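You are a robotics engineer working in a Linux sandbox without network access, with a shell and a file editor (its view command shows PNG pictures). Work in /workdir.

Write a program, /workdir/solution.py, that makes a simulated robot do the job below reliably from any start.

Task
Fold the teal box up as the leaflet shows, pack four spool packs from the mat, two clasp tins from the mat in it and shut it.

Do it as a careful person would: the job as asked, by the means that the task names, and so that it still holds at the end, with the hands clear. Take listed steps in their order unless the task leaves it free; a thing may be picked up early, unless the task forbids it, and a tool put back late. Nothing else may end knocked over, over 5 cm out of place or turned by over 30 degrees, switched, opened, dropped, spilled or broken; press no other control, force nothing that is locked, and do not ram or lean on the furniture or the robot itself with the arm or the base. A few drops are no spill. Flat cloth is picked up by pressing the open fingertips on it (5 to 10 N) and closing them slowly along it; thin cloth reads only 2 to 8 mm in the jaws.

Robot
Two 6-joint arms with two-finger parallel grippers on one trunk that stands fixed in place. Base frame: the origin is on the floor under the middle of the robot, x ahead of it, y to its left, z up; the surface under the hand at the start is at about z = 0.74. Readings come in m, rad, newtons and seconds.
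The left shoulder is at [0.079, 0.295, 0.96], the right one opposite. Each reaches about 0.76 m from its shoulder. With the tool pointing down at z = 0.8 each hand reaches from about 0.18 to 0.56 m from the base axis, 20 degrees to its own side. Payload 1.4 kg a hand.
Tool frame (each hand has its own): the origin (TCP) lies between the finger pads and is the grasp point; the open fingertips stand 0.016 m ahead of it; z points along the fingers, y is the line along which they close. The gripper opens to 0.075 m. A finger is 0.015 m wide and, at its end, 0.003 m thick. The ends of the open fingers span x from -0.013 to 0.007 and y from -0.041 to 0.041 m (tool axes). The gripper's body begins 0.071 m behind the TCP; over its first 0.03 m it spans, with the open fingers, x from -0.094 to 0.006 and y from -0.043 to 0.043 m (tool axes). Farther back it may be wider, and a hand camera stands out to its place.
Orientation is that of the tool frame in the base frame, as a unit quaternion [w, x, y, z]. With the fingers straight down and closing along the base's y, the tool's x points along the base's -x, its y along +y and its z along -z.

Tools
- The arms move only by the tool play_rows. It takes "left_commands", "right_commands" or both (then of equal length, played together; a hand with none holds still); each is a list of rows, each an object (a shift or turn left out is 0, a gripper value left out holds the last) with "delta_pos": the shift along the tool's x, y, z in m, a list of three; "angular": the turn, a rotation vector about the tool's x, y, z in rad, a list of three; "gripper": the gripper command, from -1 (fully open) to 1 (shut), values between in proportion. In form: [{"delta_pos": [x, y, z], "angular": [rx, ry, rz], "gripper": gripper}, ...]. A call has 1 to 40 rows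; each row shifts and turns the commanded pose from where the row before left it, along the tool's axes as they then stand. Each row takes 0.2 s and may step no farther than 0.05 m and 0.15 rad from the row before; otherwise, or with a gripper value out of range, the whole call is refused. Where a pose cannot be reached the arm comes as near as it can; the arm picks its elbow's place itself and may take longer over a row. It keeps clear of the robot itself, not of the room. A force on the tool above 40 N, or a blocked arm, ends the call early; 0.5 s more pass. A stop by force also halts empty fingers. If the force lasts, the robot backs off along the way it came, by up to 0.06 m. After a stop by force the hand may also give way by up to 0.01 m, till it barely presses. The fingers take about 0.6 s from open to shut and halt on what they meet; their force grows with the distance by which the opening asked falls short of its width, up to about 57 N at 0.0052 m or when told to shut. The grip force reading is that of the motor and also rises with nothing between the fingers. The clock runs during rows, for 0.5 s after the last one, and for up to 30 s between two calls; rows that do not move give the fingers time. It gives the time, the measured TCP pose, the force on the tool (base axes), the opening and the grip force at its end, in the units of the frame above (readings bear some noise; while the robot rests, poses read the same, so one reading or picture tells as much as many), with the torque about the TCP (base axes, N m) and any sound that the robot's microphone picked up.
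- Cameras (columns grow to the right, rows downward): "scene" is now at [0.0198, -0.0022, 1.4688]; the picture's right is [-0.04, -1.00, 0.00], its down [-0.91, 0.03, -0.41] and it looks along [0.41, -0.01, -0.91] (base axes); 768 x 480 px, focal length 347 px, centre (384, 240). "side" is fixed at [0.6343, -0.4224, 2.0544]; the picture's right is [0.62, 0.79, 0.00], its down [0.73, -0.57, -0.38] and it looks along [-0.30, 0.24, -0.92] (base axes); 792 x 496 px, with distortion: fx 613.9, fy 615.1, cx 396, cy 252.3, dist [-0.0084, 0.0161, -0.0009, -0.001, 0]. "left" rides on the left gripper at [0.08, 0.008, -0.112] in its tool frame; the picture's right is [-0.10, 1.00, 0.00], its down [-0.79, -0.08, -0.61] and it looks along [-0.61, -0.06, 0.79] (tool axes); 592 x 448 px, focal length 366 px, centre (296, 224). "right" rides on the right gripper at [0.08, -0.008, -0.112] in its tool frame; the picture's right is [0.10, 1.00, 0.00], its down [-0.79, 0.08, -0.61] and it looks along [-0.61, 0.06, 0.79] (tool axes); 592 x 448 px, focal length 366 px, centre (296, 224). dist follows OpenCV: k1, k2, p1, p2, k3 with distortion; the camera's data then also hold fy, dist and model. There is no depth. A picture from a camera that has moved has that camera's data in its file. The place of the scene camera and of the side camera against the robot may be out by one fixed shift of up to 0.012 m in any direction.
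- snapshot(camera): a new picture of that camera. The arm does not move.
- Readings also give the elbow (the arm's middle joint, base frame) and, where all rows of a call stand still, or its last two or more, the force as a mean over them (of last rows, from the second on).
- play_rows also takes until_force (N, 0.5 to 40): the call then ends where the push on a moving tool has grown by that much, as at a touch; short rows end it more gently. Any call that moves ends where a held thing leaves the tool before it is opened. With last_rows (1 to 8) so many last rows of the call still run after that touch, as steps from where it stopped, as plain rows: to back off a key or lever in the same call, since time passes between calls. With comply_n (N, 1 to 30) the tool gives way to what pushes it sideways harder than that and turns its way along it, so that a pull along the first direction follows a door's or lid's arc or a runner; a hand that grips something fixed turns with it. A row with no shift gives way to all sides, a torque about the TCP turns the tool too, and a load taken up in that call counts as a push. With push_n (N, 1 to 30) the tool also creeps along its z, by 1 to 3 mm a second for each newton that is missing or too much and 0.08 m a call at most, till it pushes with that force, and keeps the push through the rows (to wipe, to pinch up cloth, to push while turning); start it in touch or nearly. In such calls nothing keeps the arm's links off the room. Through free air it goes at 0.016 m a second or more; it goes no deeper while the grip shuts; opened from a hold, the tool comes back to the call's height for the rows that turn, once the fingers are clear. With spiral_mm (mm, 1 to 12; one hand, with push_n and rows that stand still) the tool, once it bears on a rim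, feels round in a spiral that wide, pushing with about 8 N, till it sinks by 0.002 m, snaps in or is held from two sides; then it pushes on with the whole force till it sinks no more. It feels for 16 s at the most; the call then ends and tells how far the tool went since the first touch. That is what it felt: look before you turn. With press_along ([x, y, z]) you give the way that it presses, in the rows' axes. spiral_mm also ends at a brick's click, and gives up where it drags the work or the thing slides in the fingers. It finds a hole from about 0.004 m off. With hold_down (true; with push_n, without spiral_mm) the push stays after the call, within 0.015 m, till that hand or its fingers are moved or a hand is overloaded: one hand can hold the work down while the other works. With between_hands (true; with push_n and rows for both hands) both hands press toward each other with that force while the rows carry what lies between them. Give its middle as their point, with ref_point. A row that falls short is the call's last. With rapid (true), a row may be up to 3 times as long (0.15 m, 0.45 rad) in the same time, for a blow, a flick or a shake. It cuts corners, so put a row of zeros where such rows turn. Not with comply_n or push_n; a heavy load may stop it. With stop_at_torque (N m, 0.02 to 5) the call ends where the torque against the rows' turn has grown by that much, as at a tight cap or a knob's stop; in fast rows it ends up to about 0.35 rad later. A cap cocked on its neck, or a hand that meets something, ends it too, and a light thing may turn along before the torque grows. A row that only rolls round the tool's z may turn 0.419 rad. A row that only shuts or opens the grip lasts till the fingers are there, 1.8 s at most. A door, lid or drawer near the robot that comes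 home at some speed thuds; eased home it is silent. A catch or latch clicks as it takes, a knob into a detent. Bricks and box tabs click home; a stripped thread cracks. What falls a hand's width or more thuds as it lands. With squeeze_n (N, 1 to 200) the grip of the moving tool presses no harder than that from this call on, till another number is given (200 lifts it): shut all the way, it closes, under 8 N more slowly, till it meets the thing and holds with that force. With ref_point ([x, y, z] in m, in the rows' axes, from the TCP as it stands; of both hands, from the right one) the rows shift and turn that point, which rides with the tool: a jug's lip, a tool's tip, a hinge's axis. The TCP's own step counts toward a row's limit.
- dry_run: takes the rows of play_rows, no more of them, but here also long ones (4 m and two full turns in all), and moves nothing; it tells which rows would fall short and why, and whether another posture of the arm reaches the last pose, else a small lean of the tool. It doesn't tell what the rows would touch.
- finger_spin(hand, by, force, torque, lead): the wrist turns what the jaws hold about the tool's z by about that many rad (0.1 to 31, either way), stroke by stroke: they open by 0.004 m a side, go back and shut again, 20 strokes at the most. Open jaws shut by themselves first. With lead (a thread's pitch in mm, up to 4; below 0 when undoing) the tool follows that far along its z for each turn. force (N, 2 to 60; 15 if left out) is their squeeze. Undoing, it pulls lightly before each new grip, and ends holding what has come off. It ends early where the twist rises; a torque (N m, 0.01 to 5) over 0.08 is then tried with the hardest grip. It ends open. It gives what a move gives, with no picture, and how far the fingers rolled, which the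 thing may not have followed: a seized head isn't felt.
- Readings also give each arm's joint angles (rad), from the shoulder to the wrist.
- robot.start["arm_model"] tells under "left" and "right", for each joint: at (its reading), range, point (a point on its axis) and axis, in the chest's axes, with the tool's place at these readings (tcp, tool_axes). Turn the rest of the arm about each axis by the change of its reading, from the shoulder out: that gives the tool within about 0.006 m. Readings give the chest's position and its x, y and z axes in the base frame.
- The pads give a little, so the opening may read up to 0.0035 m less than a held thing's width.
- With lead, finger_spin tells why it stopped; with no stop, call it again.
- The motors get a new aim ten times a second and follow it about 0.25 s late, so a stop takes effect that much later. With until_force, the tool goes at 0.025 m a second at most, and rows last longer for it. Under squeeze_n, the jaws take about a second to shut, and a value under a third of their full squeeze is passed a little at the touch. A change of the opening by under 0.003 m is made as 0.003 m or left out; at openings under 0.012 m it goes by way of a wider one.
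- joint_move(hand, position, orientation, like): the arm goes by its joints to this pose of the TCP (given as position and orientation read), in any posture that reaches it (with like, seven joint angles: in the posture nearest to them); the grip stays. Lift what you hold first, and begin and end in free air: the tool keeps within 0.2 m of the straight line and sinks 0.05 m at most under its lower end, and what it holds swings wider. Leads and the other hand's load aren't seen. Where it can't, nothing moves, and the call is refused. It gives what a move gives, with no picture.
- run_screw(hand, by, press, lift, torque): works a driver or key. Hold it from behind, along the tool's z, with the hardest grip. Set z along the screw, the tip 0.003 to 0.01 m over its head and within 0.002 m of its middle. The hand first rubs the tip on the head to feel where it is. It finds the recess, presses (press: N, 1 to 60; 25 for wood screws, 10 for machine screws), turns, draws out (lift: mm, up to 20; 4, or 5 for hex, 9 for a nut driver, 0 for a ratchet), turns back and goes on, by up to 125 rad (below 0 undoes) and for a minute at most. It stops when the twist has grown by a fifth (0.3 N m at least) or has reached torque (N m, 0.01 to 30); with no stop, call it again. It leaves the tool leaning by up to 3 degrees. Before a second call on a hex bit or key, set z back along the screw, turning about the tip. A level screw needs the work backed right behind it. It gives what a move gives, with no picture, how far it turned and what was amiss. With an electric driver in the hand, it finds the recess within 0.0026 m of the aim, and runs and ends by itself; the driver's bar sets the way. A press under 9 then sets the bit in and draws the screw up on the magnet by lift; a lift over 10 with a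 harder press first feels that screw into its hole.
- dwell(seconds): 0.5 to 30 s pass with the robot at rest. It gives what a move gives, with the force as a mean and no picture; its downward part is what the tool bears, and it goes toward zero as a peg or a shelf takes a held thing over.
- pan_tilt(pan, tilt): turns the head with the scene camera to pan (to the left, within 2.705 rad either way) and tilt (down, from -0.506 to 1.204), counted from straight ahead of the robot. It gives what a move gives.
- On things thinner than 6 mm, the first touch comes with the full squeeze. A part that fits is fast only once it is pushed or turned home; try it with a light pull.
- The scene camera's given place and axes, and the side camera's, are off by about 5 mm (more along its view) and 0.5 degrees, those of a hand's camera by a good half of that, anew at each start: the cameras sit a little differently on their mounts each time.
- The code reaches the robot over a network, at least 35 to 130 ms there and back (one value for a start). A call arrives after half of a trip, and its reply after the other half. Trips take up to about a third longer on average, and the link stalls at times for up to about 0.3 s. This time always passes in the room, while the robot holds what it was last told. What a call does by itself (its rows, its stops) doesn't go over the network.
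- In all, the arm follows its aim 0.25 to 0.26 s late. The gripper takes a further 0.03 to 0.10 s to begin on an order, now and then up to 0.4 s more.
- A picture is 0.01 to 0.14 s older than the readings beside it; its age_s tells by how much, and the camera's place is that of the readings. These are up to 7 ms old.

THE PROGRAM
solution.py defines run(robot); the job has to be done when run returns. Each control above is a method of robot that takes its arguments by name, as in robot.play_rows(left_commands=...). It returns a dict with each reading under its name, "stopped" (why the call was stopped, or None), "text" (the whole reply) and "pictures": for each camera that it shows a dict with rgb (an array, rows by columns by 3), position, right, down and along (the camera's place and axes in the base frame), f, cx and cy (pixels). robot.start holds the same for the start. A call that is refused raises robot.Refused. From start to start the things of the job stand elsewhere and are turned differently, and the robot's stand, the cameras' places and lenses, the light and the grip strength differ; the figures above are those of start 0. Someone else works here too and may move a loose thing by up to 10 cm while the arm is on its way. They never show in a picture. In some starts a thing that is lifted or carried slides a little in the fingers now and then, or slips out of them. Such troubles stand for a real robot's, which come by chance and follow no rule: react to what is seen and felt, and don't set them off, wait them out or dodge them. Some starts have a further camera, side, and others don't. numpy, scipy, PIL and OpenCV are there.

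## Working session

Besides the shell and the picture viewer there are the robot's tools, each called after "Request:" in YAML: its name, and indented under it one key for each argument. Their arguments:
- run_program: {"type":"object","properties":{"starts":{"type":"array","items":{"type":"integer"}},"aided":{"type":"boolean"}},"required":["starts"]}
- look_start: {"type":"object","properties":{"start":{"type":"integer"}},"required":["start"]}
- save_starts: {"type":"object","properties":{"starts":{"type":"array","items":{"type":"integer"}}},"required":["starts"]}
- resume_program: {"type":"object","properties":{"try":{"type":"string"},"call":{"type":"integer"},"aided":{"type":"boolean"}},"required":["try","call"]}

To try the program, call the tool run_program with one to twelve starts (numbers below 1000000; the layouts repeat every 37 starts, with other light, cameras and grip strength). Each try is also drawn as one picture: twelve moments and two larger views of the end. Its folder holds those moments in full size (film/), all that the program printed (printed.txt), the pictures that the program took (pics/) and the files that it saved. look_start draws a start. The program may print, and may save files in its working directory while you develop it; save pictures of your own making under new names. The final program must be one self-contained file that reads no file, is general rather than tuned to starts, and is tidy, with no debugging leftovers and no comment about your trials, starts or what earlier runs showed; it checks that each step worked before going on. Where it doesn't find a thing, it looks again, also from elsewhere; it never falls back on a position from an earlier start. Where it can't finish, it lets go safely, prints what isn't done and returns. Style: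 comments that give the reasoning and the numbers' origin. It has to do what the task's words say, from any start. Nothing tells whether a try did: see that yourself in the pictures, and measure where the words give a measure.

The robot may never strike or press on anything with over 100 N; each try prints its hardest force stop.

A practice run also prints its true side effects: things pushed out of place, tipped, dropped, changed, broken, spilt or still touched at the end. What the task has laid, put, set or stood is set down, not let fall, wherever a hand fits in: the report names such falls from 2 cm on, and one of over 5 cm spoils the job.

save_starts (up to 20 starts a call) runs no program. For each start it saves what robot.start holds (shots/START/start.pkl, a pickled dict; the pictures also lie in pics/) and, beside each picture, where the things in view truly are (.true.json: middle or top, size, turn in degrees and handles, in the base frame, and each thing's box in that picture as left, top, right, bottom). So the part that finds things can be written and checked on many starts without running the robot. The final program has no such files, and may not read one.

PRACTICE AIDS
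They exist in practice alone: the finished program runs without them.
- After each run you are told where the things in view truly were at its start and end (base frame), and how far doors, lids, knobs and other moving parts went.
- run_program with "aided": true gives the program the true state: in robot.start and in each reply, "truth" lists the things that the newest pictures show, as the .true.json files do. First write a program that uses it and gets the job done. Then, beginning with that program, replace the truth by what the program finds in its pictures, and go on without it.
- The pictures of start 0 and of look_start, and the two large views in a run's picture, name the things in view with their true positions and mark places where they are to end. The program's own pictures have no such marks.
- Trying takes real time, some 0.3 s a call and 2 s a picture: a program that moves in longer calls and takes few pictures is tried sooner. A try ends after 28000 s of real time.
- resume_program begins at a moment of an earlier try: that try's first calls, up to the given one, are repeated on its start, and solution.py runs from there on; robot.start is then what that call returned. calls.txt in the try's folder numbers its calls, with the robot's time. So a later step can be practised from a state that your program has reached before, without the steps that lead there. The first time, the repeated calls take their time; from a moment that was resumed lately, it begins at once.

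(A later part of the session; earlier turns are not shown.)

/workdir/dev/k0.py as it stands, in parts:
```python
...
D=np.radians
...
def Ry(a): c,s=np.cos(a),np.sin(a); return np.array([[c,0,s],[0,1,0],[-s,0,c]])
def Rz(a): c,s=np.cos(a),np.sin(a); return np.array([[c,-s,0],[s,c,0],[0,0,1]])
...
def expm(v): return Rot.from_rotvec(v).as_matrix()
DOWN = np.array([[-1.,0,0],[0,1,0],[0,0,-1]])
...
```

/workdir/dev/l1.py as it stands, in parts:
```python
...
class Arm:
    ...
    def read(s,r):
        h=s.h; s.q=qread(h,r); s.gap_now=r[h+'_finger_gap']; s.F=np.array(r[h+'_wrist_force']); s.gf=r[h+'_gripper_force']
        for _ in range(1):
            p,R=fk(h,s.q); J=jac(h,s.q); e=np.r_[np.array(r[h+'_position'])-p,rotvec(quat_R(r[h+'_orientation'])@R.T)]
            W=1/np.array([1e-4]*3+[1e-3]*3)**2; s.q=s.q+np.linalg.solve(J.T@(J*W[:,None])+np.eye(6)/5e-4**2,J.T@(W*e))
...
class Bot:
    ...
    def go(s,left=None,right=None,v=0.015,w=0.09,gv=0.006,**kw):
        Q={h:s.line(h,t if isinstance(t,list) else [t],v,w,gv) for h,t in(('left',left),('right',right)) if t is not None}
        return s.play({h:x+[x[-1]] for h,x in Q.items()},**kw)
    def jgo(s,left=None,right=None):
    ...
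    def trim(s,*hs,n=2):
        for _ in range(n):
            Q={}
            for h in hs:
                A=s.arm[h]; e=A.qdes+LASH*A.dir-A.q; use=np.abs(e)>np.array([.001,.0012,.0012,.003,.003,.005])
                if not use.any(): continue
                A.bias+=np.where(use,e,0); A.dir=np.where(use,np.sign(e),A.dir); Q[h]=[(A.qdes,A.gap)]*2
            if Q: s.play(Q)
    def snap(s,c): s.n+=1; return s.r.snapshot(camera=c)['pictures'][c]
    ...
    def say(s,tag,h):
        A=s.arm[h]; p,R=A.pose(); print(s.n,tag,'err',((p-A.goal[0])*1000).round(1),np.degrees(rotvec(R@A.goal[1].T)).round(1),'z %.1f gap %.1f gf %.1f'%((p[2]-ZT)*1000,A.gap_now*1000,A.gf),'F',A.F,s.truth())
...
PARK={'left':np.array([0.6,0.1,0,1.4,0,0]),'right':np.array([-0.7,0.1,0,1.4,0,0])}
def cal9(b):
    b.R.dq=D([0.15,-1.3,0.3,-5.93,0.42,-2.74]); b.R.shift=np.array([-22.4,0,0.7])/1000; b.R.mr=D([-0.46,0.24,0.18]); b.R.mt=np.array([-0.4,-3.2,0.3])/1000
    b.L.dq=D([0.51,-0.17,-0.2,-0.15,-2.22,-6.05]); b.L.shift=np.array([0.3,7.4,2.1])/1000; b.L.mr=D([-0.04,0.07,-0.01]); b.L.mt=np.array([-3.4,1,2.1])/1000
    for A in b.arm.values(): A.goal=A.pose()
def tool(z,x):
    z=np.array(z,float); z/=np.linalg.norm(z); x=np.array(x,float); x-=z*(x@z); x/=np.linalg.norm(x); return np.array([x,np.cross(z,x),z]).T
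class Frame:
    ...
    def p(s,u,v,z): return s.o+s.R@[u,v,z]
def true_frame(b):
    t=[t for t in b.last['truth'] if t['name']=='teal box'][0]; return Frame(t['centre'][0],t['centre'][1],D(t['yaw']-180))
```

```bash
cd /workdir; cat > dev/e5.py <<'E'
def run(robot):
    np.set_printoptions(precision=4,suppress=True,linewidth=200)
    b=Bot(robot); cal9(b)
    b.jgo(left=PARK['left'],right=PARK['right']); robot.pan_tilt(pan=-0.2,tilt=1.0); b.snap('scene')
    B=true_frame(b)
    b.jgo(left=(B.p(-0.09,0.22,0.10),tool([0.1,-1,-0.9],[0,1,-1]),0.075))
    R0=tool(-B.z,-B.v)
    def pose(ui,z,t,g,gc=None):
        R=expm(B.v*D(t))@R0; yin=R[:,1]*np.sign(R[:,1]@B.u)
        return (B.p(ui,0,z)-yin*g/2,R,g if gc is None else gc)
    ui=-0.080
    b.jgo(right=pose(ui,0.03,-3,0.075)); b.trim('right'); b.say('above','right')
    b.go(right=pose(ui,0.003,-3,0.075),v=0.005); b.say('touch','right')
    b.go(right=pose(ui,-0.010,-3,0.075),v=0.005); b.say('press','right')
    b.go(right=pose(ui,-0.010,-3,0.066,0.0),squeeze_n=4,gv=1); b.say('shut','right')
    for i in range(3): b.go(right=pose(ui,-0.010,-3,b.R.gap_now,0.0)); b.say('wait','right')
    for t in (0,3,6,9,12,15,15,15,10,5,0):
        b.go(right=pose(ui,-0.010,t,b.R.gap_now,0.0),w=0.03); b.say(f'{t}','right'); 
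        if t in(6,12,10): b.snap('right'); b.snap('left')
    b.go(right=pose(ui,0.004,0,0.04),gv=1); b.say('open','right'); b.snap('right')
    b.go(right=pose(ui,0.004,0,0.075)); b.say('open','right')
    robot.dwell(seconds=3)
    b.go(right=pose(ui,0.08,0,0.075)); b.say('up','right'); b.snap('right'); b.snap('left')
E
cat dev/k0.py dev/l1.py dev/e5.py > solution.py
```

```text
(no output)
```

Request:
run_program:
  starts: [9]
  aided: true

```text
start 9: the program ran to its end; ended at 53 s after 37 calls; force stops 0; side effects: none; picture: runs/010_start9/film.png
truly, at the start (base frame, m): teal box middle [0.397, -0.143, 0.741], turned -173.0 degrees; spool pack middle [0.456, 0.171, 0.759], turned -85.0 degrees; teal box inside top [0.397, -0.145, 0.743], turned -173.0 degrees; spool pack middle [0.368, 0.173, 0.759], turned -96.0 degrees; spool pack middle [0.371, 0.267, 0.759], turned -87.0 degrees; spool pack middle [0.459, 0.265, 0.759], turned -93.0 degrees; clasp tin middle [0.544, 0.169, 0.756], turned -91.0 degrees; clasp tin middle [0.547, 0.263, 0.756], turned -91.0 degrees; teal box right front ear middle [0.262, -0.046, 0.741], turned to -0.0 degrees (shut 90.0, open 0.0); teal box wall top middle [0.38, -0.001, 0.741], turned to -0.0 degrees (shut 90.0, open 0.0); teal box front wall middle [0.384, -0.03, 0.741], turned to -0.0 degrees (shut 90.0, open 0.0); teal box inner wall middle [0.377, 0.028, 0.741], turned to -0.0 degrees (shut 90.0, open 0.0); teal box right side middle [0.275, -0.157, 0.741], turned to 0.0 degrees (shut 90.0, open 0.0); mat middle [0.457, 0.218, 0.742], turned -91.0 degrees; teal box right back ear middle [0.288, -0.269, 0.741], turned to 0.0 degrees (shut 90.0, open 0.0); teal box left front ear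 middle [0.506, -0.017, 0.741], turned to -0.0 degrees (shut 90.0, open 0.0)
truly, at the end (base frame, m): teal box middle [0.418, -0.14, 0.741], turned -173.0 degrees; spool pack middle [0.456, 0.171, 0.759], turned -85.0 degrees; teal box inside top [0.418, -0.142, 0.743], turned -173.0 degrees; spool pack middle [0.368, 0.173, 0.759], turned -96.0 degrees; spool pack middle [0.371, 0.267, 0.759], turned -87.0 degrees; spool pack middle [0.459, 0.265, 0.759], turned -93.0 degrees; clasp tin middle [0.544, 0.169, 0.756], turned -91.0 degrees; clasp tin middle [0.547, 0.263, 0.756], turned -91.0 degrees; teal box right side middle [0.296, -0.156, 0.742], turned to 0.0 degrees (shut 90.0, open 0.0); teal box right back ear middle [0.311, -0.268, 0.742], turned to 0.1 degrees (shut 90.0, open 0.0); teal box right front ear middle [0.282, -0.045, 0.742], turned to 0.2 degrees (shut 90.0, open 0.0); teal box inner wall middle [0.396, 0.031, 0.742], turned to -0.0 degrees (shut 90.0, open 0.0); teal box wall top middle [0.4, 0.001, 0.742], turned to -0.0 degrees (shut 90.0, open 0.0); teal box front wall middle [0.403, -0.028, 0.742], turned to 0.1 degrees (shut 90.0, open 0.0); teal box back wall middle [0.433, -0.253, 0.742], turned to 0.0 degrees (shut 90.0, open 0.0); teal box right lid wing middle [0.336, -0.378, 0.742], turned to 0.1 degrees (shut 90.0, open 0.0)
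truly, parts that move: teal box right front ear turns from 90 (shut) to 0 (open) degrees: -0 at the start, -0 to 0.2 on the way, 0.2 at the end; teal box wall top turns from 90 (shut) to 0 (open) degrees: -0 at the start, -0 to -0 on the way, -0 at the end; teal box front wall turns from 90 (shut) to 0 (open) degrees: -0 at the start, -0 to 0.1 on the way, 0.1 at the end; teal box inner wall turns from 90 (shut) to 0 (open) degrees: -0 at the start, -0 to -0 on the way, -0 at the end; teal box right side turns from 90 (shut) to 0 (open) degrees: 0 at the start, 0 to 8.4 on the way, 0 at the end; teal box right back ear turns from 90 (shut) to 0 (open) degrees: 0 at the start, 0 to 0.1 on the way, 0.1 at the end; teal box left front ear turns from 90 (shut) to 0 (open) degrees: -0 at the start, -0 to -0 on the way, -0 at the end; teal box right lid wing turns from 90 (shut) to 0 (open) degrees: 0 at the start, 0 to 0.1 on the way, 0.1 at the end
 
7 touch err [-3.4 -7.7  1. ] [-1.1  0.6 -0.2] z 2.0 gap 75.0 gf 0.1 F [0.8 2.  5.2] box [0.397, -0.143, 0.741] -173.0 t0 
8 press err [-3.4 -7.6 14.1] [-1.3  0.6 -0.2] z 2.1 gap 75.0 gf 0.1 F [-3.8 -1.1 22.2] box [0.397, -0.143, 0.741] -173.0 t0 
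9 shut err [-3.8 -7.  13.3] [-2.4  0.8 -0. ] z 1.6 gap 63.1 gf 2.3 F [-5.3 -1.1 13.5] box [0.397, -0.143, 0.741] -173.0 t0 
10 wait err [-5.5 -8.1 13.5] [-2.9  1.2 -0.2] z 1.8 gap 57.9 gf 8.9 F [-7.  -0.2 13. ] box [0.398, -0.143, 0.741] -173.0 t0 rs=1
11 wait err [-8.8 -8.9 13.7] [-3.2  1.6 -0.2] z 2.1 gap 53.7 gf 10.7 F [-10.6  -0.7  15.2] box [0.399, -0.142, 0.741] -172.0 t0 rs=1
12 wait err [-11.6 -10.   13.7] [-3.6  2.1 -0.2] z 2.3 gap 49.5 gf 10.7 F [-9.2 -0.3 15.1] box [0.4, -0.141, 0.741] -172.0 t0 rs=2
13 0 err [-1.9 -9.9 13.1] [-2.9  0.2 -1.1] z 3.1 gap 44.9 gf 6.7 F [-8.4 -2.4 12.2] box [0.415, -0.142, 0.741] -173.0 t0 rs=3
14 3 err [ -3.9 -10.2  13.8] [-3.1  0.6 -0.9] z 4.9 gap 44.9 gf 6.4 F [-8.  -2.1 12.2] box [0.415, -0.142, 0.741] -173.0 t0 rs=6
15 6 err [ -3.8 -10.1  14.3] [-3.   0.5 -0.8] z 6.6 gap 44.9 gf 6.5 F [-8.7 -3.  10.8] box [0.415, -0.142, 0.741] -173.0 t0 rs=8
18 9 err [ 1.2 -8.7 12.1] [-2.3  0.2 -0.2] z 5.6 gap 24.6 gf 0.0 F [-5.8 -2.1  6.2] box [0.412, -0.141, 0.741] -173.0 t0 
19 12 err [-2.5 -7.8 11.8] [-2.   1.  -0.2] z 4.4 gap 0.0 gf 0.1 F [-5.5 -3.1  7.4] box [0.408, -0.14, 0.741] -172.0 t0 
22 15 err [-13.4  -8.6  13.7] [-1.9  3.3 -0.8] z 3.7 gap 0.0 gf 0.0 F [-8.5 -1.9  7.4] box [0.408, -0.14, 0.741] -172.0 t0 
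23 15 err [-13.5  -8.7  13.7] [-1.9  3.3 -0.8] z 3.7 gap 0.0 gf 0.1 F [-8.6 -2.5  7.9] box [0.408, -0.14, 0.741] -172.0 t0 
24 15 err [-13.4  -8.7  13.8] [-1.9  3.4 -0.8] z 3.8 gap 0.0 gf 0.1 F [-7.5 -2.6  6.3] box [0.408, -0.14, 0.741] -172.0 t0 
25 10 err [-13.4  -9.3  13. ] [-2.4  2.8 -0.5] z 3.0 gap 0.0 gf 0.2 F [4.7 2.5 4. ] box [0.408, -0.14, 0.741] -172.0 t0 
28 5 err [-13.5  -9.2  12.6] [-2.3  2.7 -0.4] z 2.6 gap 0.0 gf 0.0 F [4.5 2.6 5.7] box [0.408, -0.14, 0.741] -172.0 t0 
29 0 err [-13.4  -9.3  12.6] [-2.4  2.4 -0.4] z 2.6 gap 0.0 gf 0.0 F [2.3 3.2 7.3] box [0.408, -0.14, 0.741] -172.0 t0 
30 open err [ -9.3 -10.7   0.9] [-2.4  1.4 -0. ] z 4.9 gap 40.3 gf 0.1 F [ 6.2  3.  -3.5] box [0.418, -0.14, 0.741] -173.0 t0 
32 open err [-0.9 -6.6 -0.8] [-1.3  0.2 -0.2] z 3.2 gap 75.0 gf 0.1 F [ 5.8  3.1 -3.3] box [0.418, -0.14, 0.741] -173.0 t0 
33 up err [ 0.5 -5.   2.5] [-0.9 -0.3 -0.2] z 82.5 gap 75.0 gf 0.0 F [ 1.1 -1.9 -5.3] box [0.418, -0.14, 0.741] -173.0 t0
```

```bash
cd /workdir; cat > dev/e5.py <<'E'
def run(robot):
    np.set_printoptions(precision=4,suppress=True,linewidth=200)
    b=Bot(robot); cal9(b)
    b.jgo(left=PARK['left'],right=PARK['right']); robot.pan_tilt(pan=-0.2,tilt=1.0); b.snap('scene')
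    B=true_frame(b)
    b.jgo(left=(B.p(-0.09,0.22,0.10),tool([0.1,-1,-0.9],[0,1,-1]),0.075))
    R0=tool(-B.z,-B.v)
    def pose(uo,zo,g,dz):
        t=np.arcsin((zo-0.003)/(g+0.003))
        R=expm(B.v*t)@R0; yin=R[:,1]*np.sign(R[:,1]@B.u)
        return (B.p(uo,0,zo+dz)+yin*(g+0.003)/2,R,g)
    def arc(th,g,dz=-0.010): return pose(-0.0965-0.053*np.cos(D(th)),0.053*np.sin(D(th))-0.001,g,dz)
    b.jgo(right=pose(-0.153,-0.001,0.075,0.03)); b.say('above','right')
    b.go(right=pose(-0.153,-0.001,0.075,0.0),v=0.005); b.say('touch','right')
    b.go(right=pose(-0.153,-0.001,0.075,-0.01),v=0.005); b.say('press','right')
    b.go(right=arc(0,0.063),gv=0.003); b.say('shut','right'); b.snap('right')
    b.go(right=[arc(10,0.058),arc(20,0.054),arc(30,0.051)],w=0.04); b.say('30','right'); b.snap('right'); b.snap('left')
    b.go(right=[arc(30,0.066)]); b.say('let go','right'); b.snap('right')
    robot.dwell(seconds=3)
    b.go(right=pose(-0.153,-0.001,0.075,0.05)); b.say('up','right'); b.snap('right'); b.snap('left')
E
cat dev/k0.py dev/l1.py dev/e5.py > solution.py
```

```text
(no output)
```

Request:
run_program:
  starts: [9]
  aided: true

```text
start 9: the program ran to its end; ended at 35 s after 18 calls; force stops 0; side effects: none; picture: runs/011_start9/film.png
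truly, at the start (base frame, m): teal box middle [0.397, -0.143, 0.741], turned -173.0 degrees; spool pack middle [0.456, 0.171, 0.759], turned -85.0 degrees; teal box inside top [0.397, -0.145, 0.743], turned -173.0 degrees; spool pack middle [0.368, 0.173, 0.759], turned -96.0 degrees; spool pack middle [0.371, 0.267, 0.759], turned -87.0 degrees; spool pack middle [0.459, 0.265, 0.759], turned -93.0 degrees; clasp tin middle [0.544, 0.169, 0.756], turned -91.0 degrees; clasp tin middle [0.547, 0.263, 0.756], turned -91.0 degrees; teal box right front ear middle [0.262, -0.046, 0.741], turned to -0.0 degrees (shut 90.0, open 0.0); teal box wall top middle [0.38, -0.001, 0.741], turned to -0.0 degrees (shut 90.0, open 0.0); teal box front wall middle [0.384, -0.03, 0.741], turned to -0.0 degrees (shut 90.0, open 0.0); teal box inner wall middle [0.377, 0.028, 0.741], turned to -0.0 degrees (shut 90.0, open 0.0); teal box right side middle [0.275, -0.157, 0.741], turned to 0.0 degrees (shut 90.0, open 0.0); mat middle [0.457, 0.218, 0.742], turned -91.0 degrees; teal box right back ear middle [0.288, -0.269, 0.741], turned to 0.0 degrees (shut 90.0, open 0.0); teal box left front ear middle [0.506, -0.017, 0.741], turned to -0.0 degrees (shut 90.0, open 0.0)
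truly, at the end (base frame, m): teal box middle [0.394, -0.143, 0.741], turned -173.0 degrees; spool pack middle [0.456, 0.171, 0.759], turned -85.0 degrees; teal box inside top [0.394, -0.145, 0.743], turned -173.0 degrees; spool pack middle [0.368, 0.173, 0.759], turned -96.0 degrees; spool pack middle [0.371, 0.267, 0.759], turned -87.0 degrees; spool pack middle [0.459, 0.265, 0.759], turned -93.0 degrees; clasp tin middle [0.544, 0.169, 0.756], turned -91.0 degrees; clasp tin middle [0.547, 0.263, 0.756], turned -91.0 degrees; teal box right side middle [0.271, -0.159, 0.742], turned to 1.2 degrees (shut 90.0, open 0.0); teal box right back ear middle [0.285, -0.27, 0.742], turned to 0.0 degrees (shut 90.0, open 0.0); teal box right front ear middle [0.258, -0.047, 0.742], turned to 0.0 degrees (shut 90.0, open 0.0); teal box inner wall middle [0.372, 0.028, 0.742], turned to -0.0 degrees (shut 90.0, open 0.0); teal box wall top middle [0.376, -0.001, 0.742], turned to -0.0 degrees (shut 90.0, open 0.0); teal box back wall middle [0.408, -0.256, 0.742], turned to 0.0 degrees (shut 90.0, open 0.0); teal box front wall middle [0.38, -0.031, 0.742], turned to 0.0 degrees (shut 90.0, open 0.0); teal box right lid wing middle [0.309, -0.38, 0.742], turned to 0.0 degrees (shut 90.0, open 0.0)
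truly, parts that move: teal box right front ear turns from 90 (shut) to 0 (open) degrees: -0 at the start, -0 to -0 on the way, 0 at the end; teal box wall top turns from 90 (shut) to 0 (open) degrees: -0 at the start, -0 to -0 on the way, -0 at the end; teal box front wall turns from 90 (shut) to 0 (open) degrees: -0 at the start, -0 to -0 on the way, 0 at the end; teal box inner wall turns from 90 (shut) to 0 (open) degrees: -0 at the start, -0 to -0 on the way, -0 at the end; teal box right side turns from 90 (shut) to 0 (open) degrees: 0 at the start, 0 to 1.2 on the way, 1.2 at the end; teal box right back ear turns from 90 (shut) to 0 (open) degrees: 0 at the start, 0 to 0 on the way, 0 at the end; teal box left front ear turns from 90 (shut) to 0 (open) degrees: -0 at the start, -0 to -0 on the way, -0 at the end; teal box right lid wing turns from 90 (shut) to 0 (open) degrees: 0 at the start, 0 to 0 on the way, 0 at the end
4 above err [-2.7 -2.9 -1.6] [-0.6  0.1  0.2] z 29.4 gap 75.0 gf 0.1 F [0.8 0.  3.3] box [0.397, -0.143, 0.741] -173.0 t0 
5 touch err [-3.6 -3.2  1.2] [-0.8  0.4  0.5] z 2.2 gap 75.0 gf 0.0 F [0.1 0.3 8.9] box [0.397, -0.143, 0.741] -173.0 t0 
6 press err [-3.7 -3.3 11.3] [-0.8  0.4  0.5] z 2.3 gap 74.8 gf 0.1 F [-2.1 -0.8 17.7] box [0.397, -0.143, 0.741] -173.0 t0 
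7 shut err [-3.4 -3.2 10.5] [-0.9  0.7  0. ] z 1.5 gap 63.1 gf 0.5 F [3.8 3.2 9.6] box [0.394, -0.143, 0.741] -173.0 t0 
9 30 err [ 2.  -2.2 11.1] [-0.7 -0.1 -0.2] z 15.4 gap 50.4 gf 0.0 F [-5.5 -1.9  7.5] box [0.393, -0.143, 0.741] -173.0 t0 rs=1
12 let go err [-11.7  -3.8  11.4] [-1.4  2.4 -0.6] z 15.6 gap 65.3 gf 0.1 F [5.4 3.9 3.8] box [0.393, -0.143, 0.741] -173.0 t0 rs=1
14 up err [-0.8 -2.3 -0.9] [-0.   0.1  0. ] z 50.1 gap 75.0 gf 0.2 F [ 6.1  3.1 -1.9] box [0.394, -0.143, 0.741] -173.0 t0 rs=1
```

```bash
cd /workdir; ls runs/011*/pics | grep png | tr '\n' ' '; python3 - <<'E'
import cv2,glob,numpy as np
fs=sorted(glob.glob('/workdir/runs/011*/pics/*_right.png'))[1:3]
ims=[cv2.resize(cv2.imread(f)[120:260,180:440],None,fx=5,fy=5,interpolation=cv2.INTER_CUBIC) for f in fs]
cv2.imwrite('/workdir/view/a.png',(np.vstack(ims)/255.)**0.7*255)
E
```

```text
000_left.png 000_right.png 000_scene.png 000_side.png 004_scene.png 012_right.png 015_right.png 016_left.png 018_right.png 022_right.png 023_left.png [ WARN:0@0.129] global loadsave.cpp:1063 imwrite_ Unsupported depth image for selected encoder is fallbacked to CV_8U.
```

View /workdir/view/a.png

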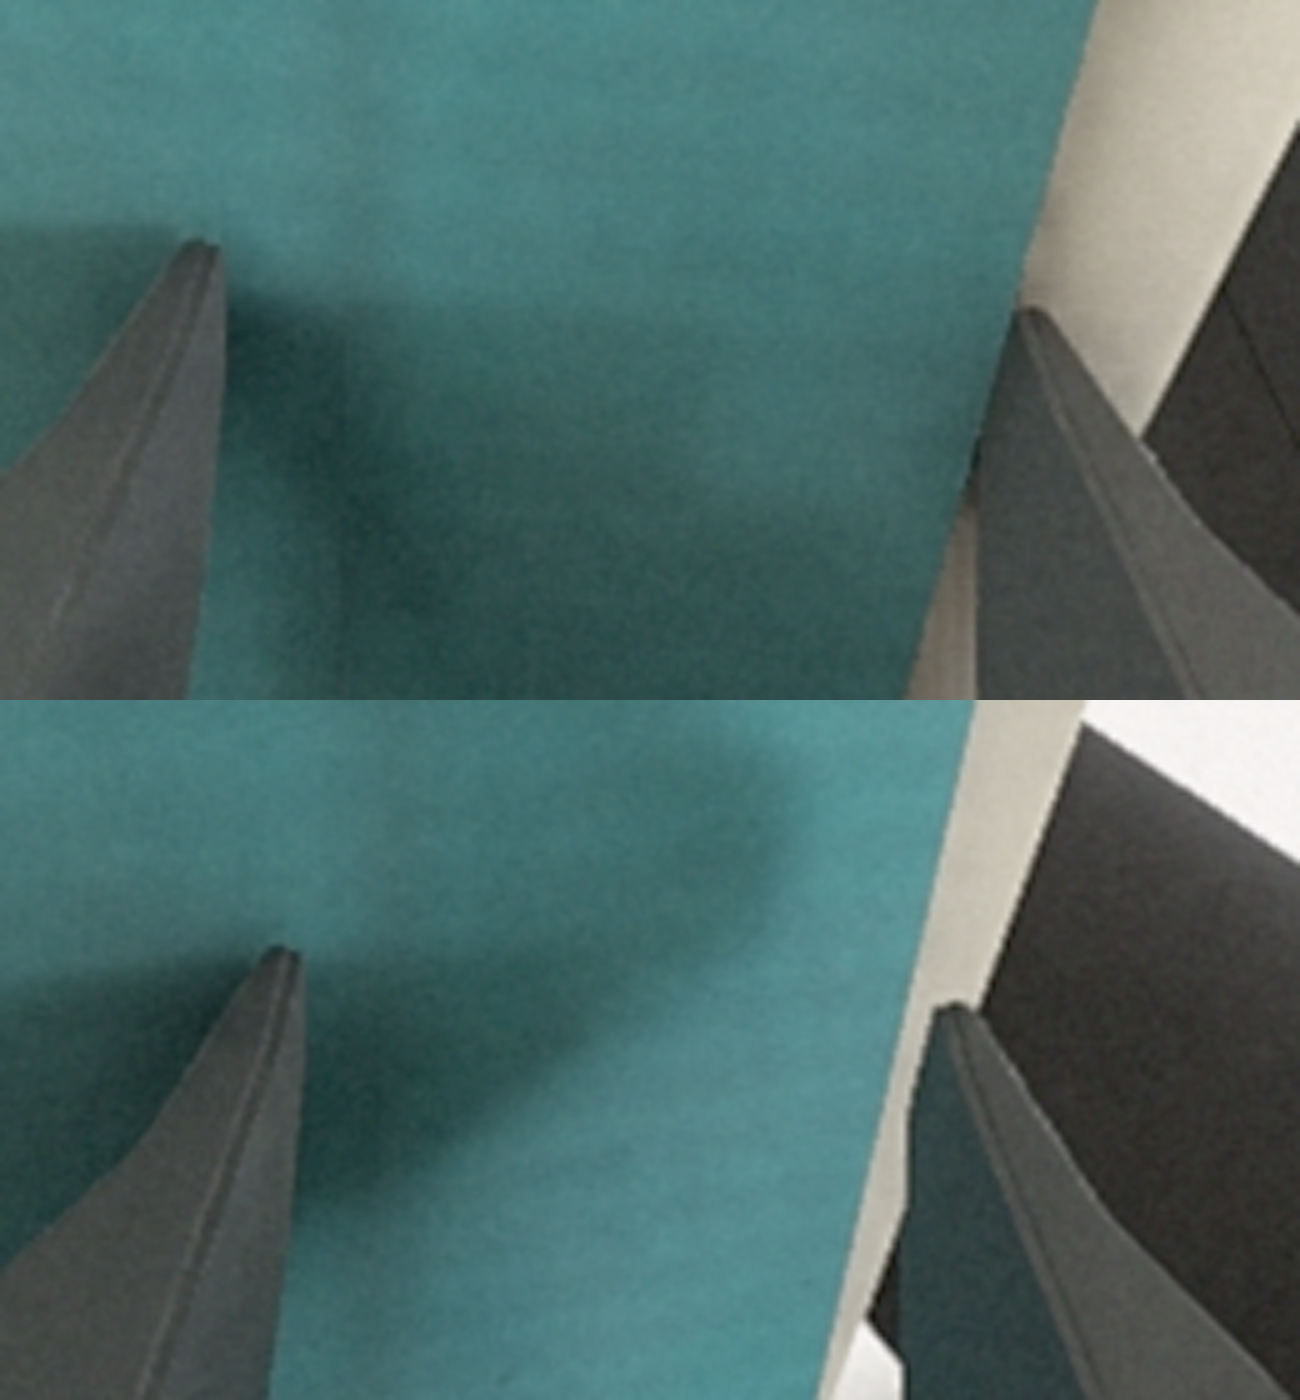

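```bash
cd /workdir; python3 - <<'E'
s=open('dev/e5.py').read()
a=s.index("    b.go(right=arc(0,0.063)"); 
s=s[:a]+'''    g=0.066
    while g>0.055:
        b.go(right=arc(0,g),gv=0.003); b.say('shut','right')
        if b.R.gf>3: break
        g-=0.003
    b.snap('right')
    b.go(right=[arc(8,g-0.003)],w=0.04); b.say('8','right')
    b.go(right=[arc(18,g-0.003)],w=0.04); b.say('18','right')
    b.go(right=[arc(30,g-0.006)],w=0.04); b.say('30','right'); b.snap('right'); b.snap('left')
    b.go(right=[arc(40,g-0.006)],w=0.04); b.say('40','right')
    b.go(right=[arc(40,0.066)]); b.say('let go','right'); b.snap('right')
    robot.dwell(seconds=3)
    b.go(right=pose(-0.153,-0.001,0.075,0.05)); b.say('up','right'); b.snap('right'); b.snap('left')
'''
open('dev/e5.py','w').write(s)
E
cat dev/k0.py dev/l1.py dev/e5.py > solution.py
```

```text
(no output)
```

Request:
run_program:
  starts: [9]
  aided: true

```text
start 9: the program ran to its end; ended at 41 s after 24 calls; force stops 0; side effects: none; picture: runs/012_start9/film.png
truly, at the start (base frame, m): teal box middle [0.397, -0.143, 0.741], turned -173.0 degrees; spool pack middle [0.456, 0.171, 0.759], turned -85.0 degrees; teal box inside top [0.397, -0.145, 0.743], turned -173.0 degrees; spool pack middle [0.368, 0.173, 0.759], turned -96.0 degrees; spool pack middle [0.371, 0.267, 0.759], turned -87.0 degrees; spool pack middle [0.459, 0.265, 0.759], turned -93.0 degrees; clasp tin middle [0.544, 0.169, 0.756], turned -91.0 degrees; clasp tin middle [0.547, 0.263, 0.756], turned -91.0 degrees; teal box right front ear middle [0.262, -0.046, 0.741], turned to -0.0 degrees (shut 90.0, open 0.0); teal box wall top middle [0.38, -0.001, 0.741], turned to -0.0 degrees (shut 90.0, open 0.0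); teal box front wall middle [0.384, -0.03, 0.741], turned to -0.0 degrees (shut 90.0, open 0.0); teal box inner wall middle [0.377, 0.028, 0.741], turned to -0.0 degrees (shut 90.0, open 0.0); teal box right side middle [0.275, -0.157, 0.741], turned to 0.0 degrees (shut 90.0, open 0.0); mat middle [0.457, 0.218, 0.742], turned -91.0 degrees; teal box right back ear middle [0.288, -0.269, 0.741], turned to 0.0 degrees (shut 90.0, open 0.0); teal box left front ear middle [0.506, -0.017, 0.741], turned to -0.0 degrees (shut 90.0, open 0.0)
truly, at the end (base frame, m): teal box middle [0.396, -0.144, 0.741], turned -173.0 degrees; spool pack middle [0.456, 0.171, 0.759], turned -85.0 degrees; teal box inside top [0.397, -0.145, 0.743], turned -173.0 degrees; spool pack middle [0.368, 0.173, 0.759], turned -96.0 degrees; spool pack middle [0.371, 0.267, 0.759], turned -87.0 degrees; spool pack middle [0.459, 0.265, 0.759], turned -93.0 degrees; clasp tin middle [0.544, 0.169, 0.756], turned -91.0 degrees; clasp tin middle [0.547, 0.263, 0.756], turned -91.0 degrees; teal box right side middle [0.274, -0.159, 0.742], turned to 0.0 degrees (shut 90.0, open 0.0); teal box right back ear middle [0.288, -0.271, 0.742], turned to 0.0 degrees (shut 90.0, open 0.0); teal box right front ear middle [0.26, -0.047, 0.742], turned to 0.0 degrees (shut 90.0, open 0.0); teal box inner wall middle [0.375, 0.027, 0.742], turned to -0.0 degrees (shut 90.0, open 0.0); teal box wall top middle [0.379, -0.002, 0.742], turned to -0.0 degrees (shut 90.0, open 0.0); teal box back wall middle [0.411, -0.256, 0.741], turned to -0.0 degrees (shut 90.0, open 0.0); teal box front wall middle [0.382, -0.031, 0.742], turned to 0.1 degrees (shut 90.0, open 0.0); teal box right lid wing middle [0.313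, -0.381, 0.742], turned to 0.0 degrees (shut 90.0, open 0.0)
truly, parts that move: teal box right front ear turns from 90 (shut) to 0 (open) degrees: -0 at the start, -0 to -0 on the way, 0 at the end; teal box wall top turns from 90 (shut) to 0 (open) degrees: -0 at the start, -0 to -0 on the way, -0 at the end; teal box front wall turns from 90 (shut) to 0 (open) degrees: -0 at the start, -0 to 0.1 on the way, 0.1 at the end; teal box inner wall turns from 90 (shut) to 0 (open) degrees: -0 at the start, -0 to -0 on the way, -0 at the end; teal box right side turns from 90 (shut) to 0 (open) degrees: 0 at the start, 0 to 6.7 on the way, 0 at the end; teal box right back ear turns from 90 (shut) to 0 (open) degrees: 0 at the start, 0 to 0 on the way, 0 at the end; teal box left front ear turns from 90 (shut) to 0 (open) degrees: -0 at the start, -0 to -0 on the way, -0 at the end; teal box right lid wing turns from 90 (shut) to 0 (open) degrees: 0 at the start, 0 to 0 on the way, 0 at the end
4 above err [-3.5 -2.6 -2.8] [-0.6  0.3  0.1] z 28.2 gap 75.0 gf 0.0 F [1.  0.1 3.7] box [0.397, -0.143, 0.741] -173.0 t0 
5 touch err [-3.6 -3.1  1.1] [-0.7  0.4  0.2] z 2.1 gap 75.0 gf 0.1 F [-0.6  0.2  8.7] box [0.397, -0.143, 0.741] -173.0 t0 
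6 press err [-3.9 -2.8 11.2] [-0.7  0.4  0.2] z 2.2 gap 74.8 gf 0.0 F [-1.7  0.  18.6] box [0.397, -0.143, 0.741] -173.0 t0 
7 shut err [-5.9 -2.5 10.2] [-1.   1.1  0.6] z 1.2 gap 66.7 gf 1.9 F [2.  1.5 9.2] box [0.395, -0.143, 0.741] -173.0 t0 
8 shut err [-4.3 -2.7 10.3] [-0.8  0.9  0.4] z 1.3 gap 62.7 gf 0.1 F [3.7 2.7 9. ] box [0.394, -0.143, 0.741] -173.0 t0 
9 shut err [-3.9 -2.6 10.4] [-0.7  0.9  0.2] z 1.4 gap 59.8 gf 0.7 F [3.6 3.9 9.8] box [0.393, -0.143, 0.741] -173.0 t0 
10 shut err [-4.1 -2.6 10.4] [-0.9  1.1 -0. ] z 1.4 gap 57.0 gf 0.6 F [3.9 2.5 8.6] box [0.393, -0.143, 0.741] -173.0 t0 
12 8 err [-2.1 -2.1 10.2] [-0.9  0.5  0. ] z 4.9 gap 51.5 gf 3.7 F [-8.8 -0.9 10.9] box [0.395, -0.143, 0.741] -173.0 t0 rs=7
13 18 err [-2.8 -2.2 10.5] [-1.   0.8 -0.7] z 9.7 gap 50.6 gf 0.1 F [-6.  -1.8  9.3] box [0.395, -0.143, 0.741] -173.0 t0 
14 30 err [-1.2 -2.1 11.6] [-0.8  0.6 -0.6] z 15.8 gap 47.3 gf 0.1 F [-6.9 -2.4  6.1] box [0.394, -0.143, 0.741] -173.0 t0 
17 40 err [-1.4 -1.9 12.1] [-0.5  0.8 -0.6] z 20.2 gap 47.3 gf 0.0 F [-6.7 -3.   6.1] box [0.394, -0.143, 0.741] -173.0 t0 
18 let go err [-19.8  -4.1  12.6] [-1.5  4.4 -1. ] z 20.6 gap 65.3 gf 0.0 F [5.9 3.3 1.5] box [0.394, -0.143, 0.741] -173.0 t0 
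20 up err [-1.6 -2.2 -0.8] [-0.2  0.2  0.2] z 50.2 gap 75.0 gf 0.0 F [ 4.9  3.1 -0.5] box [0.396, -0.144, 0.741] -173.0 t0
```

```bash
cd /workdir; cat > dev/e6.py <<'E'
def run(robot):
    np.set_printoptions(precision=4,suppress=True,linewidth=200)
    b=Bot(robot); cal9(b)
    b.jgo(left=PARK['left'],right=PARK['right']); robot.pan_tilt(pan=-0.2,tilt=1.0); b.snap('scene')
    B=true_frame(b)
    R=Rz(D(10))@DOWN
    b.jgo(right=(B.p(0.05,0,0.03),R,0.075)); b.go(right=(B.p(0.05,0,-0.006),R),v=0.005)
    b.go(right=(B.p(-0.03,-0.0,-0.006),R),v=0.008); b.go(right=(B.p(-0.03,-0.0,0.05),R)); b.say('dragged','right')
    b.jgo(right=PARK['right']); b.snap('scene'); B=true_frame(b)
    Rl=Rz(D(-60))@Ry(D(-25))@DOWN
    b.jgo(left=(B.p(-0.02,0.065,0.03),Rl,0.075)); b.go(left=(B.p(-0.02,0.065,0.003),Rl),v=0.005); b.go(left=(B.p(-0.02,0.065,-0.008),Rl),v=0.005); b.say('hold','left')
    for tilt,over in ((-12,0.012),(0,0.012),(10,0.012)):
        print('tilt',tilt,over)
        R=expm(B.v*D(tilt))@tool(-B.z,-B.u)
        def P(u,z): return (B.p(u,-0.06,z)-R[:,0]*0.004,R,0.0)
        b.jgo(right=P(0.160,0.03)); b.go(right=P(0.160,0.0),v=0.005); b.say('down','right')
        b.go(right=P(0.1495-over,0.0),v=0.004); b.say('push','right')
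        for th in (5,12,22):
            b.go(right=P(0.0965+0.053*np.cos(D(th))-over,0.053*np.sin(D(th))),v=0.003); b.say(f'th {th}','right')
        b.snap('right')
        b.go(right=P(0.165,0.02)); b.say('off','right')
E
cat dev/k0.py dev/l1.py dev/e6.py > solution.py
```

```text
(no output)
```

Request:
run_program:
  starts: [9]
  aided: true

```text
start 9: the program crashed; ended at 48 s after 20 calls; force stops 0; side effects: order box is still touched; picture: runs/013_start9/film.png
truly, at the start (base frame, m): teal box middle [0.397, -0.143, 0.741], turned -173.0 degrees; spool pack middle [0.456, 0.171, 0.759], turned -85.0 degrees; teal box inside top [0.397, -0.145, 0.743], turned -173.0 degrees; spool pack middle [0.368, 0.173, 0.759], turned -96.0 degrees; spool pack middle [0.371, 0.267, 0.759], turned -87.0 degrees; spool pack middle [0.459, 0.265, 0.759], turned -93.0 degrees; clasp tin middle [0.544, 0.169, 0.756], turned -91.0 degrees; clasp tin middle [0.547, 0.263, 0.756], turned -91.0 degrees; teal box right front ear middle [0.262, -0.046, 0.741], turned to -0.0 degrees (shut 90.0, open 0.0); teal box wall top middle [0.38, -0.001, 0.741], turned to -0.0 degrees (shut 90.0, open 0.0); teal box front wall middle [0.384, -0.03, 0.741], turned to -0.0 degrees (shut 90.0, open 0.0); teal box inner wall middle [0.377, 0.028, 0.741], turned to -0.0 degrees (shut 90.0, open 0.0); teal box right side middle [0.275, -0.157, 0.741], turned to 0.0 degrees (shut 90.0, open 0.0); mat middle [0.457, 0.218, 0.742], turned -91.0 degrees; teal box right back ear middle [0.288, -0.269, 0.741], turned to 0.0 degrees (shut 90.0, open 0.0); teal box left front ear middle [0.506, -0.017, 0.741], turned to -0.0 degrees (shut 90.0, open 0.0)
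truly, at the end (base frame, m): teal box middle [0.366, -0.152, 0.741], turned -173.0 degrees; spool pack middle [0.456, 0.171, 0.759], turned -85.0 degrees; teal box inside top [0.366, -0.154, 0.743], turned -173.0 degrees; spool pack middle [0.368, 0.173, 0.759], turned -96.0 degrees; spool pack middle [0.371, 0.267, 0.759], turned -87.0 degrees; spool pack middle [0.459, 0.265, 0.759], turned -93.0 degrees; clasp tin middle [0.544, 0.169, 0.756], turned -91.0 degrees; clasp tin middle [0.547, 0.263, 0.756], turned -91.0 degrees; teal box front wall middle [0.353, -0.04, 0.741], turned to 0.0 degrees (shut 90.0, open 0.0); teal box wall top middle [0.35, -0.01, 0.742], turned to -0.0 degrees (shut 90.0, open 0.0); teal box left back ear middle [0.501, -0.25, 0.742], turned to 0.1 degrees (shut 90.0, open 0.0); teal box left side middle [0.489, -0.138, 0.742], turned to 0.8 degrees (shut 90.0, open 0.0); teal box inner wall middle [0.346, 0.019, 0.742], turned to -0.0 degrees (shut 90.0, open 0.0); teal box right front ear middle [0.231, -0.055, 0.742], turned to 0.0 degrees (shut 90.0, open 0.0); teal box right side middle [0.244, -0.167, 0.742], turned to 0.1 degrees (shut 90.0, open 0.0); teal box left front ear middle [0.475, -0.026, 0.742], turned to 0.0 degrees (shut 90.0, open 0.0)
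truly, parts that move: teal box right front ear turns from 90 (shut) to 0 (open) degrees: -0 at the start, -0 to -0 on the way, 0 at the end; teal box wall top turns from 90 (shut) to 0 (open) degrees: -0 at the start, -0 to -0 on the way, -0 at the end; teal box front wall turns from 90 (shut) to 0 (open) degrees: -0 at the start, -0 to -0 on the way, 0 at the end; teal box inner wall turns from 90 (shut) to 0 (open) degrees: -0 at the start, -0 to -0 on the way, -0 at the end; teal box right side turns from 90 (shut) to 0 (open) degrees: 0 at the start, 0 to 0.1 on the way, 0.1 at the end; teal box right back ear turns from 90 (shut) to 0 (open) degrees: 0 at the start, 0 to 0.1 on the way, 0.1 at the end; teal box left front ear turns from 90 (shut) to 0 (open) degrees: -0 at the start, -0 to -0 on the way, 0 at the end; teal box right lid wing turns from 90 (shut) to 0 (open) degrees: 0 at the start, 0 to 0 on the way, 0 at the end
6 dragged err [ 0.5 -2.8 -1.4] [-1.1 -0.   0.1] z 48.6 gap 75.0 gf 0.1 F [-0.5 -1.2 -4.4] box [0.367, -0.147, 0.742] -172.0 t0 
11 hold err [-2.6 -2.6 13.1] [-0.3 -0.5 -0.7] z 5.1 gap 74.8 gf 0.1 F [-1.1  2.2 10.6] box [0.368, -0.149, 0.741] -172.0 t0 
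tilt -12 0.012
13 down err [-0.6  2.3  2.9] [-0.4 -0.2  0.2] z 3.7 gap 0.0 gf 39.8 F [1.7 0.9 2.8] box [0.368, -0.149, 0.741] -172.0 t0 
14 push err [15.5  2.6 -0.7] [-0.2 -3.6  0.2] z 0.1 gap 0.0 gf 39.7 F [14.6  2.9 -2.7] box [0.367, -0.151, 0.741] -173.0 t0 
15 th 5 err [13.8  0.6 -3.9] [-0.8 -3.2  0.1] z 1.5 gap 0.0 gf 40.0 F [10.4  1.3 -4.4] box [0.367, -0.152, 0.742] -173.0 t0 ls=2
16 th 12 err [-7.  -5.9 -7.9] [-2.1  1.2 -0.1] z 3.9 gap 0.0 gf 40.4 F [ 8.2  0.7 -4.3] box [0.366, -0.152, 0.741] -173.0 t0 ls=1
17 th 22 err [-6.  -5.7 -8.3] [-2.1  1.2 -0. ] z 12.4 gap 0.0 gf 39.8 F [ 9.7  2.8 -3. ] box [0.366, -0.152, 0.741] -173.0 t0 ls=1
19 off err [ 9.2 -4.7 10.9] [-1.1 -2.1 -0.6] z 31.7 gap 0.0 gf 40.3 F [-6.7 -1.6  2.1] box [0.366, -0.152, 0.741] -173.0 t0 ls=1
tilt 0 0.012
Traceback (most recent call last):
  File "solution.py", line 154, in run
    b.jgo(right=P(0.160,0.03)); b.go(right=P(0.160,0.0),v=0.005); b.say('down','right')
    ~~~~~^^^^^^^^^^^^^^^^^^^^^
  File "solution.py", line 108, in jgo
    if q is None or (q<QLO).any() or (q>QHI).any(): raise RuntimeError(f'unreachable {h} {t} {q}')
                                                    ^^^^^^^^^^^^^^^^^^^^^^^^^^^^^^^^^^^^^^^^^^^^^^
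RuntimeError: unreachable right (array([ 0.5378, -0.1836,  0.77  ]), array([[-0.9903, -0.1392,  0.    ],
       [-0.1392,  0.9903,  0.    ],
       [ 0.    ,  0.    , -1.    ]]), 0.0) None
```

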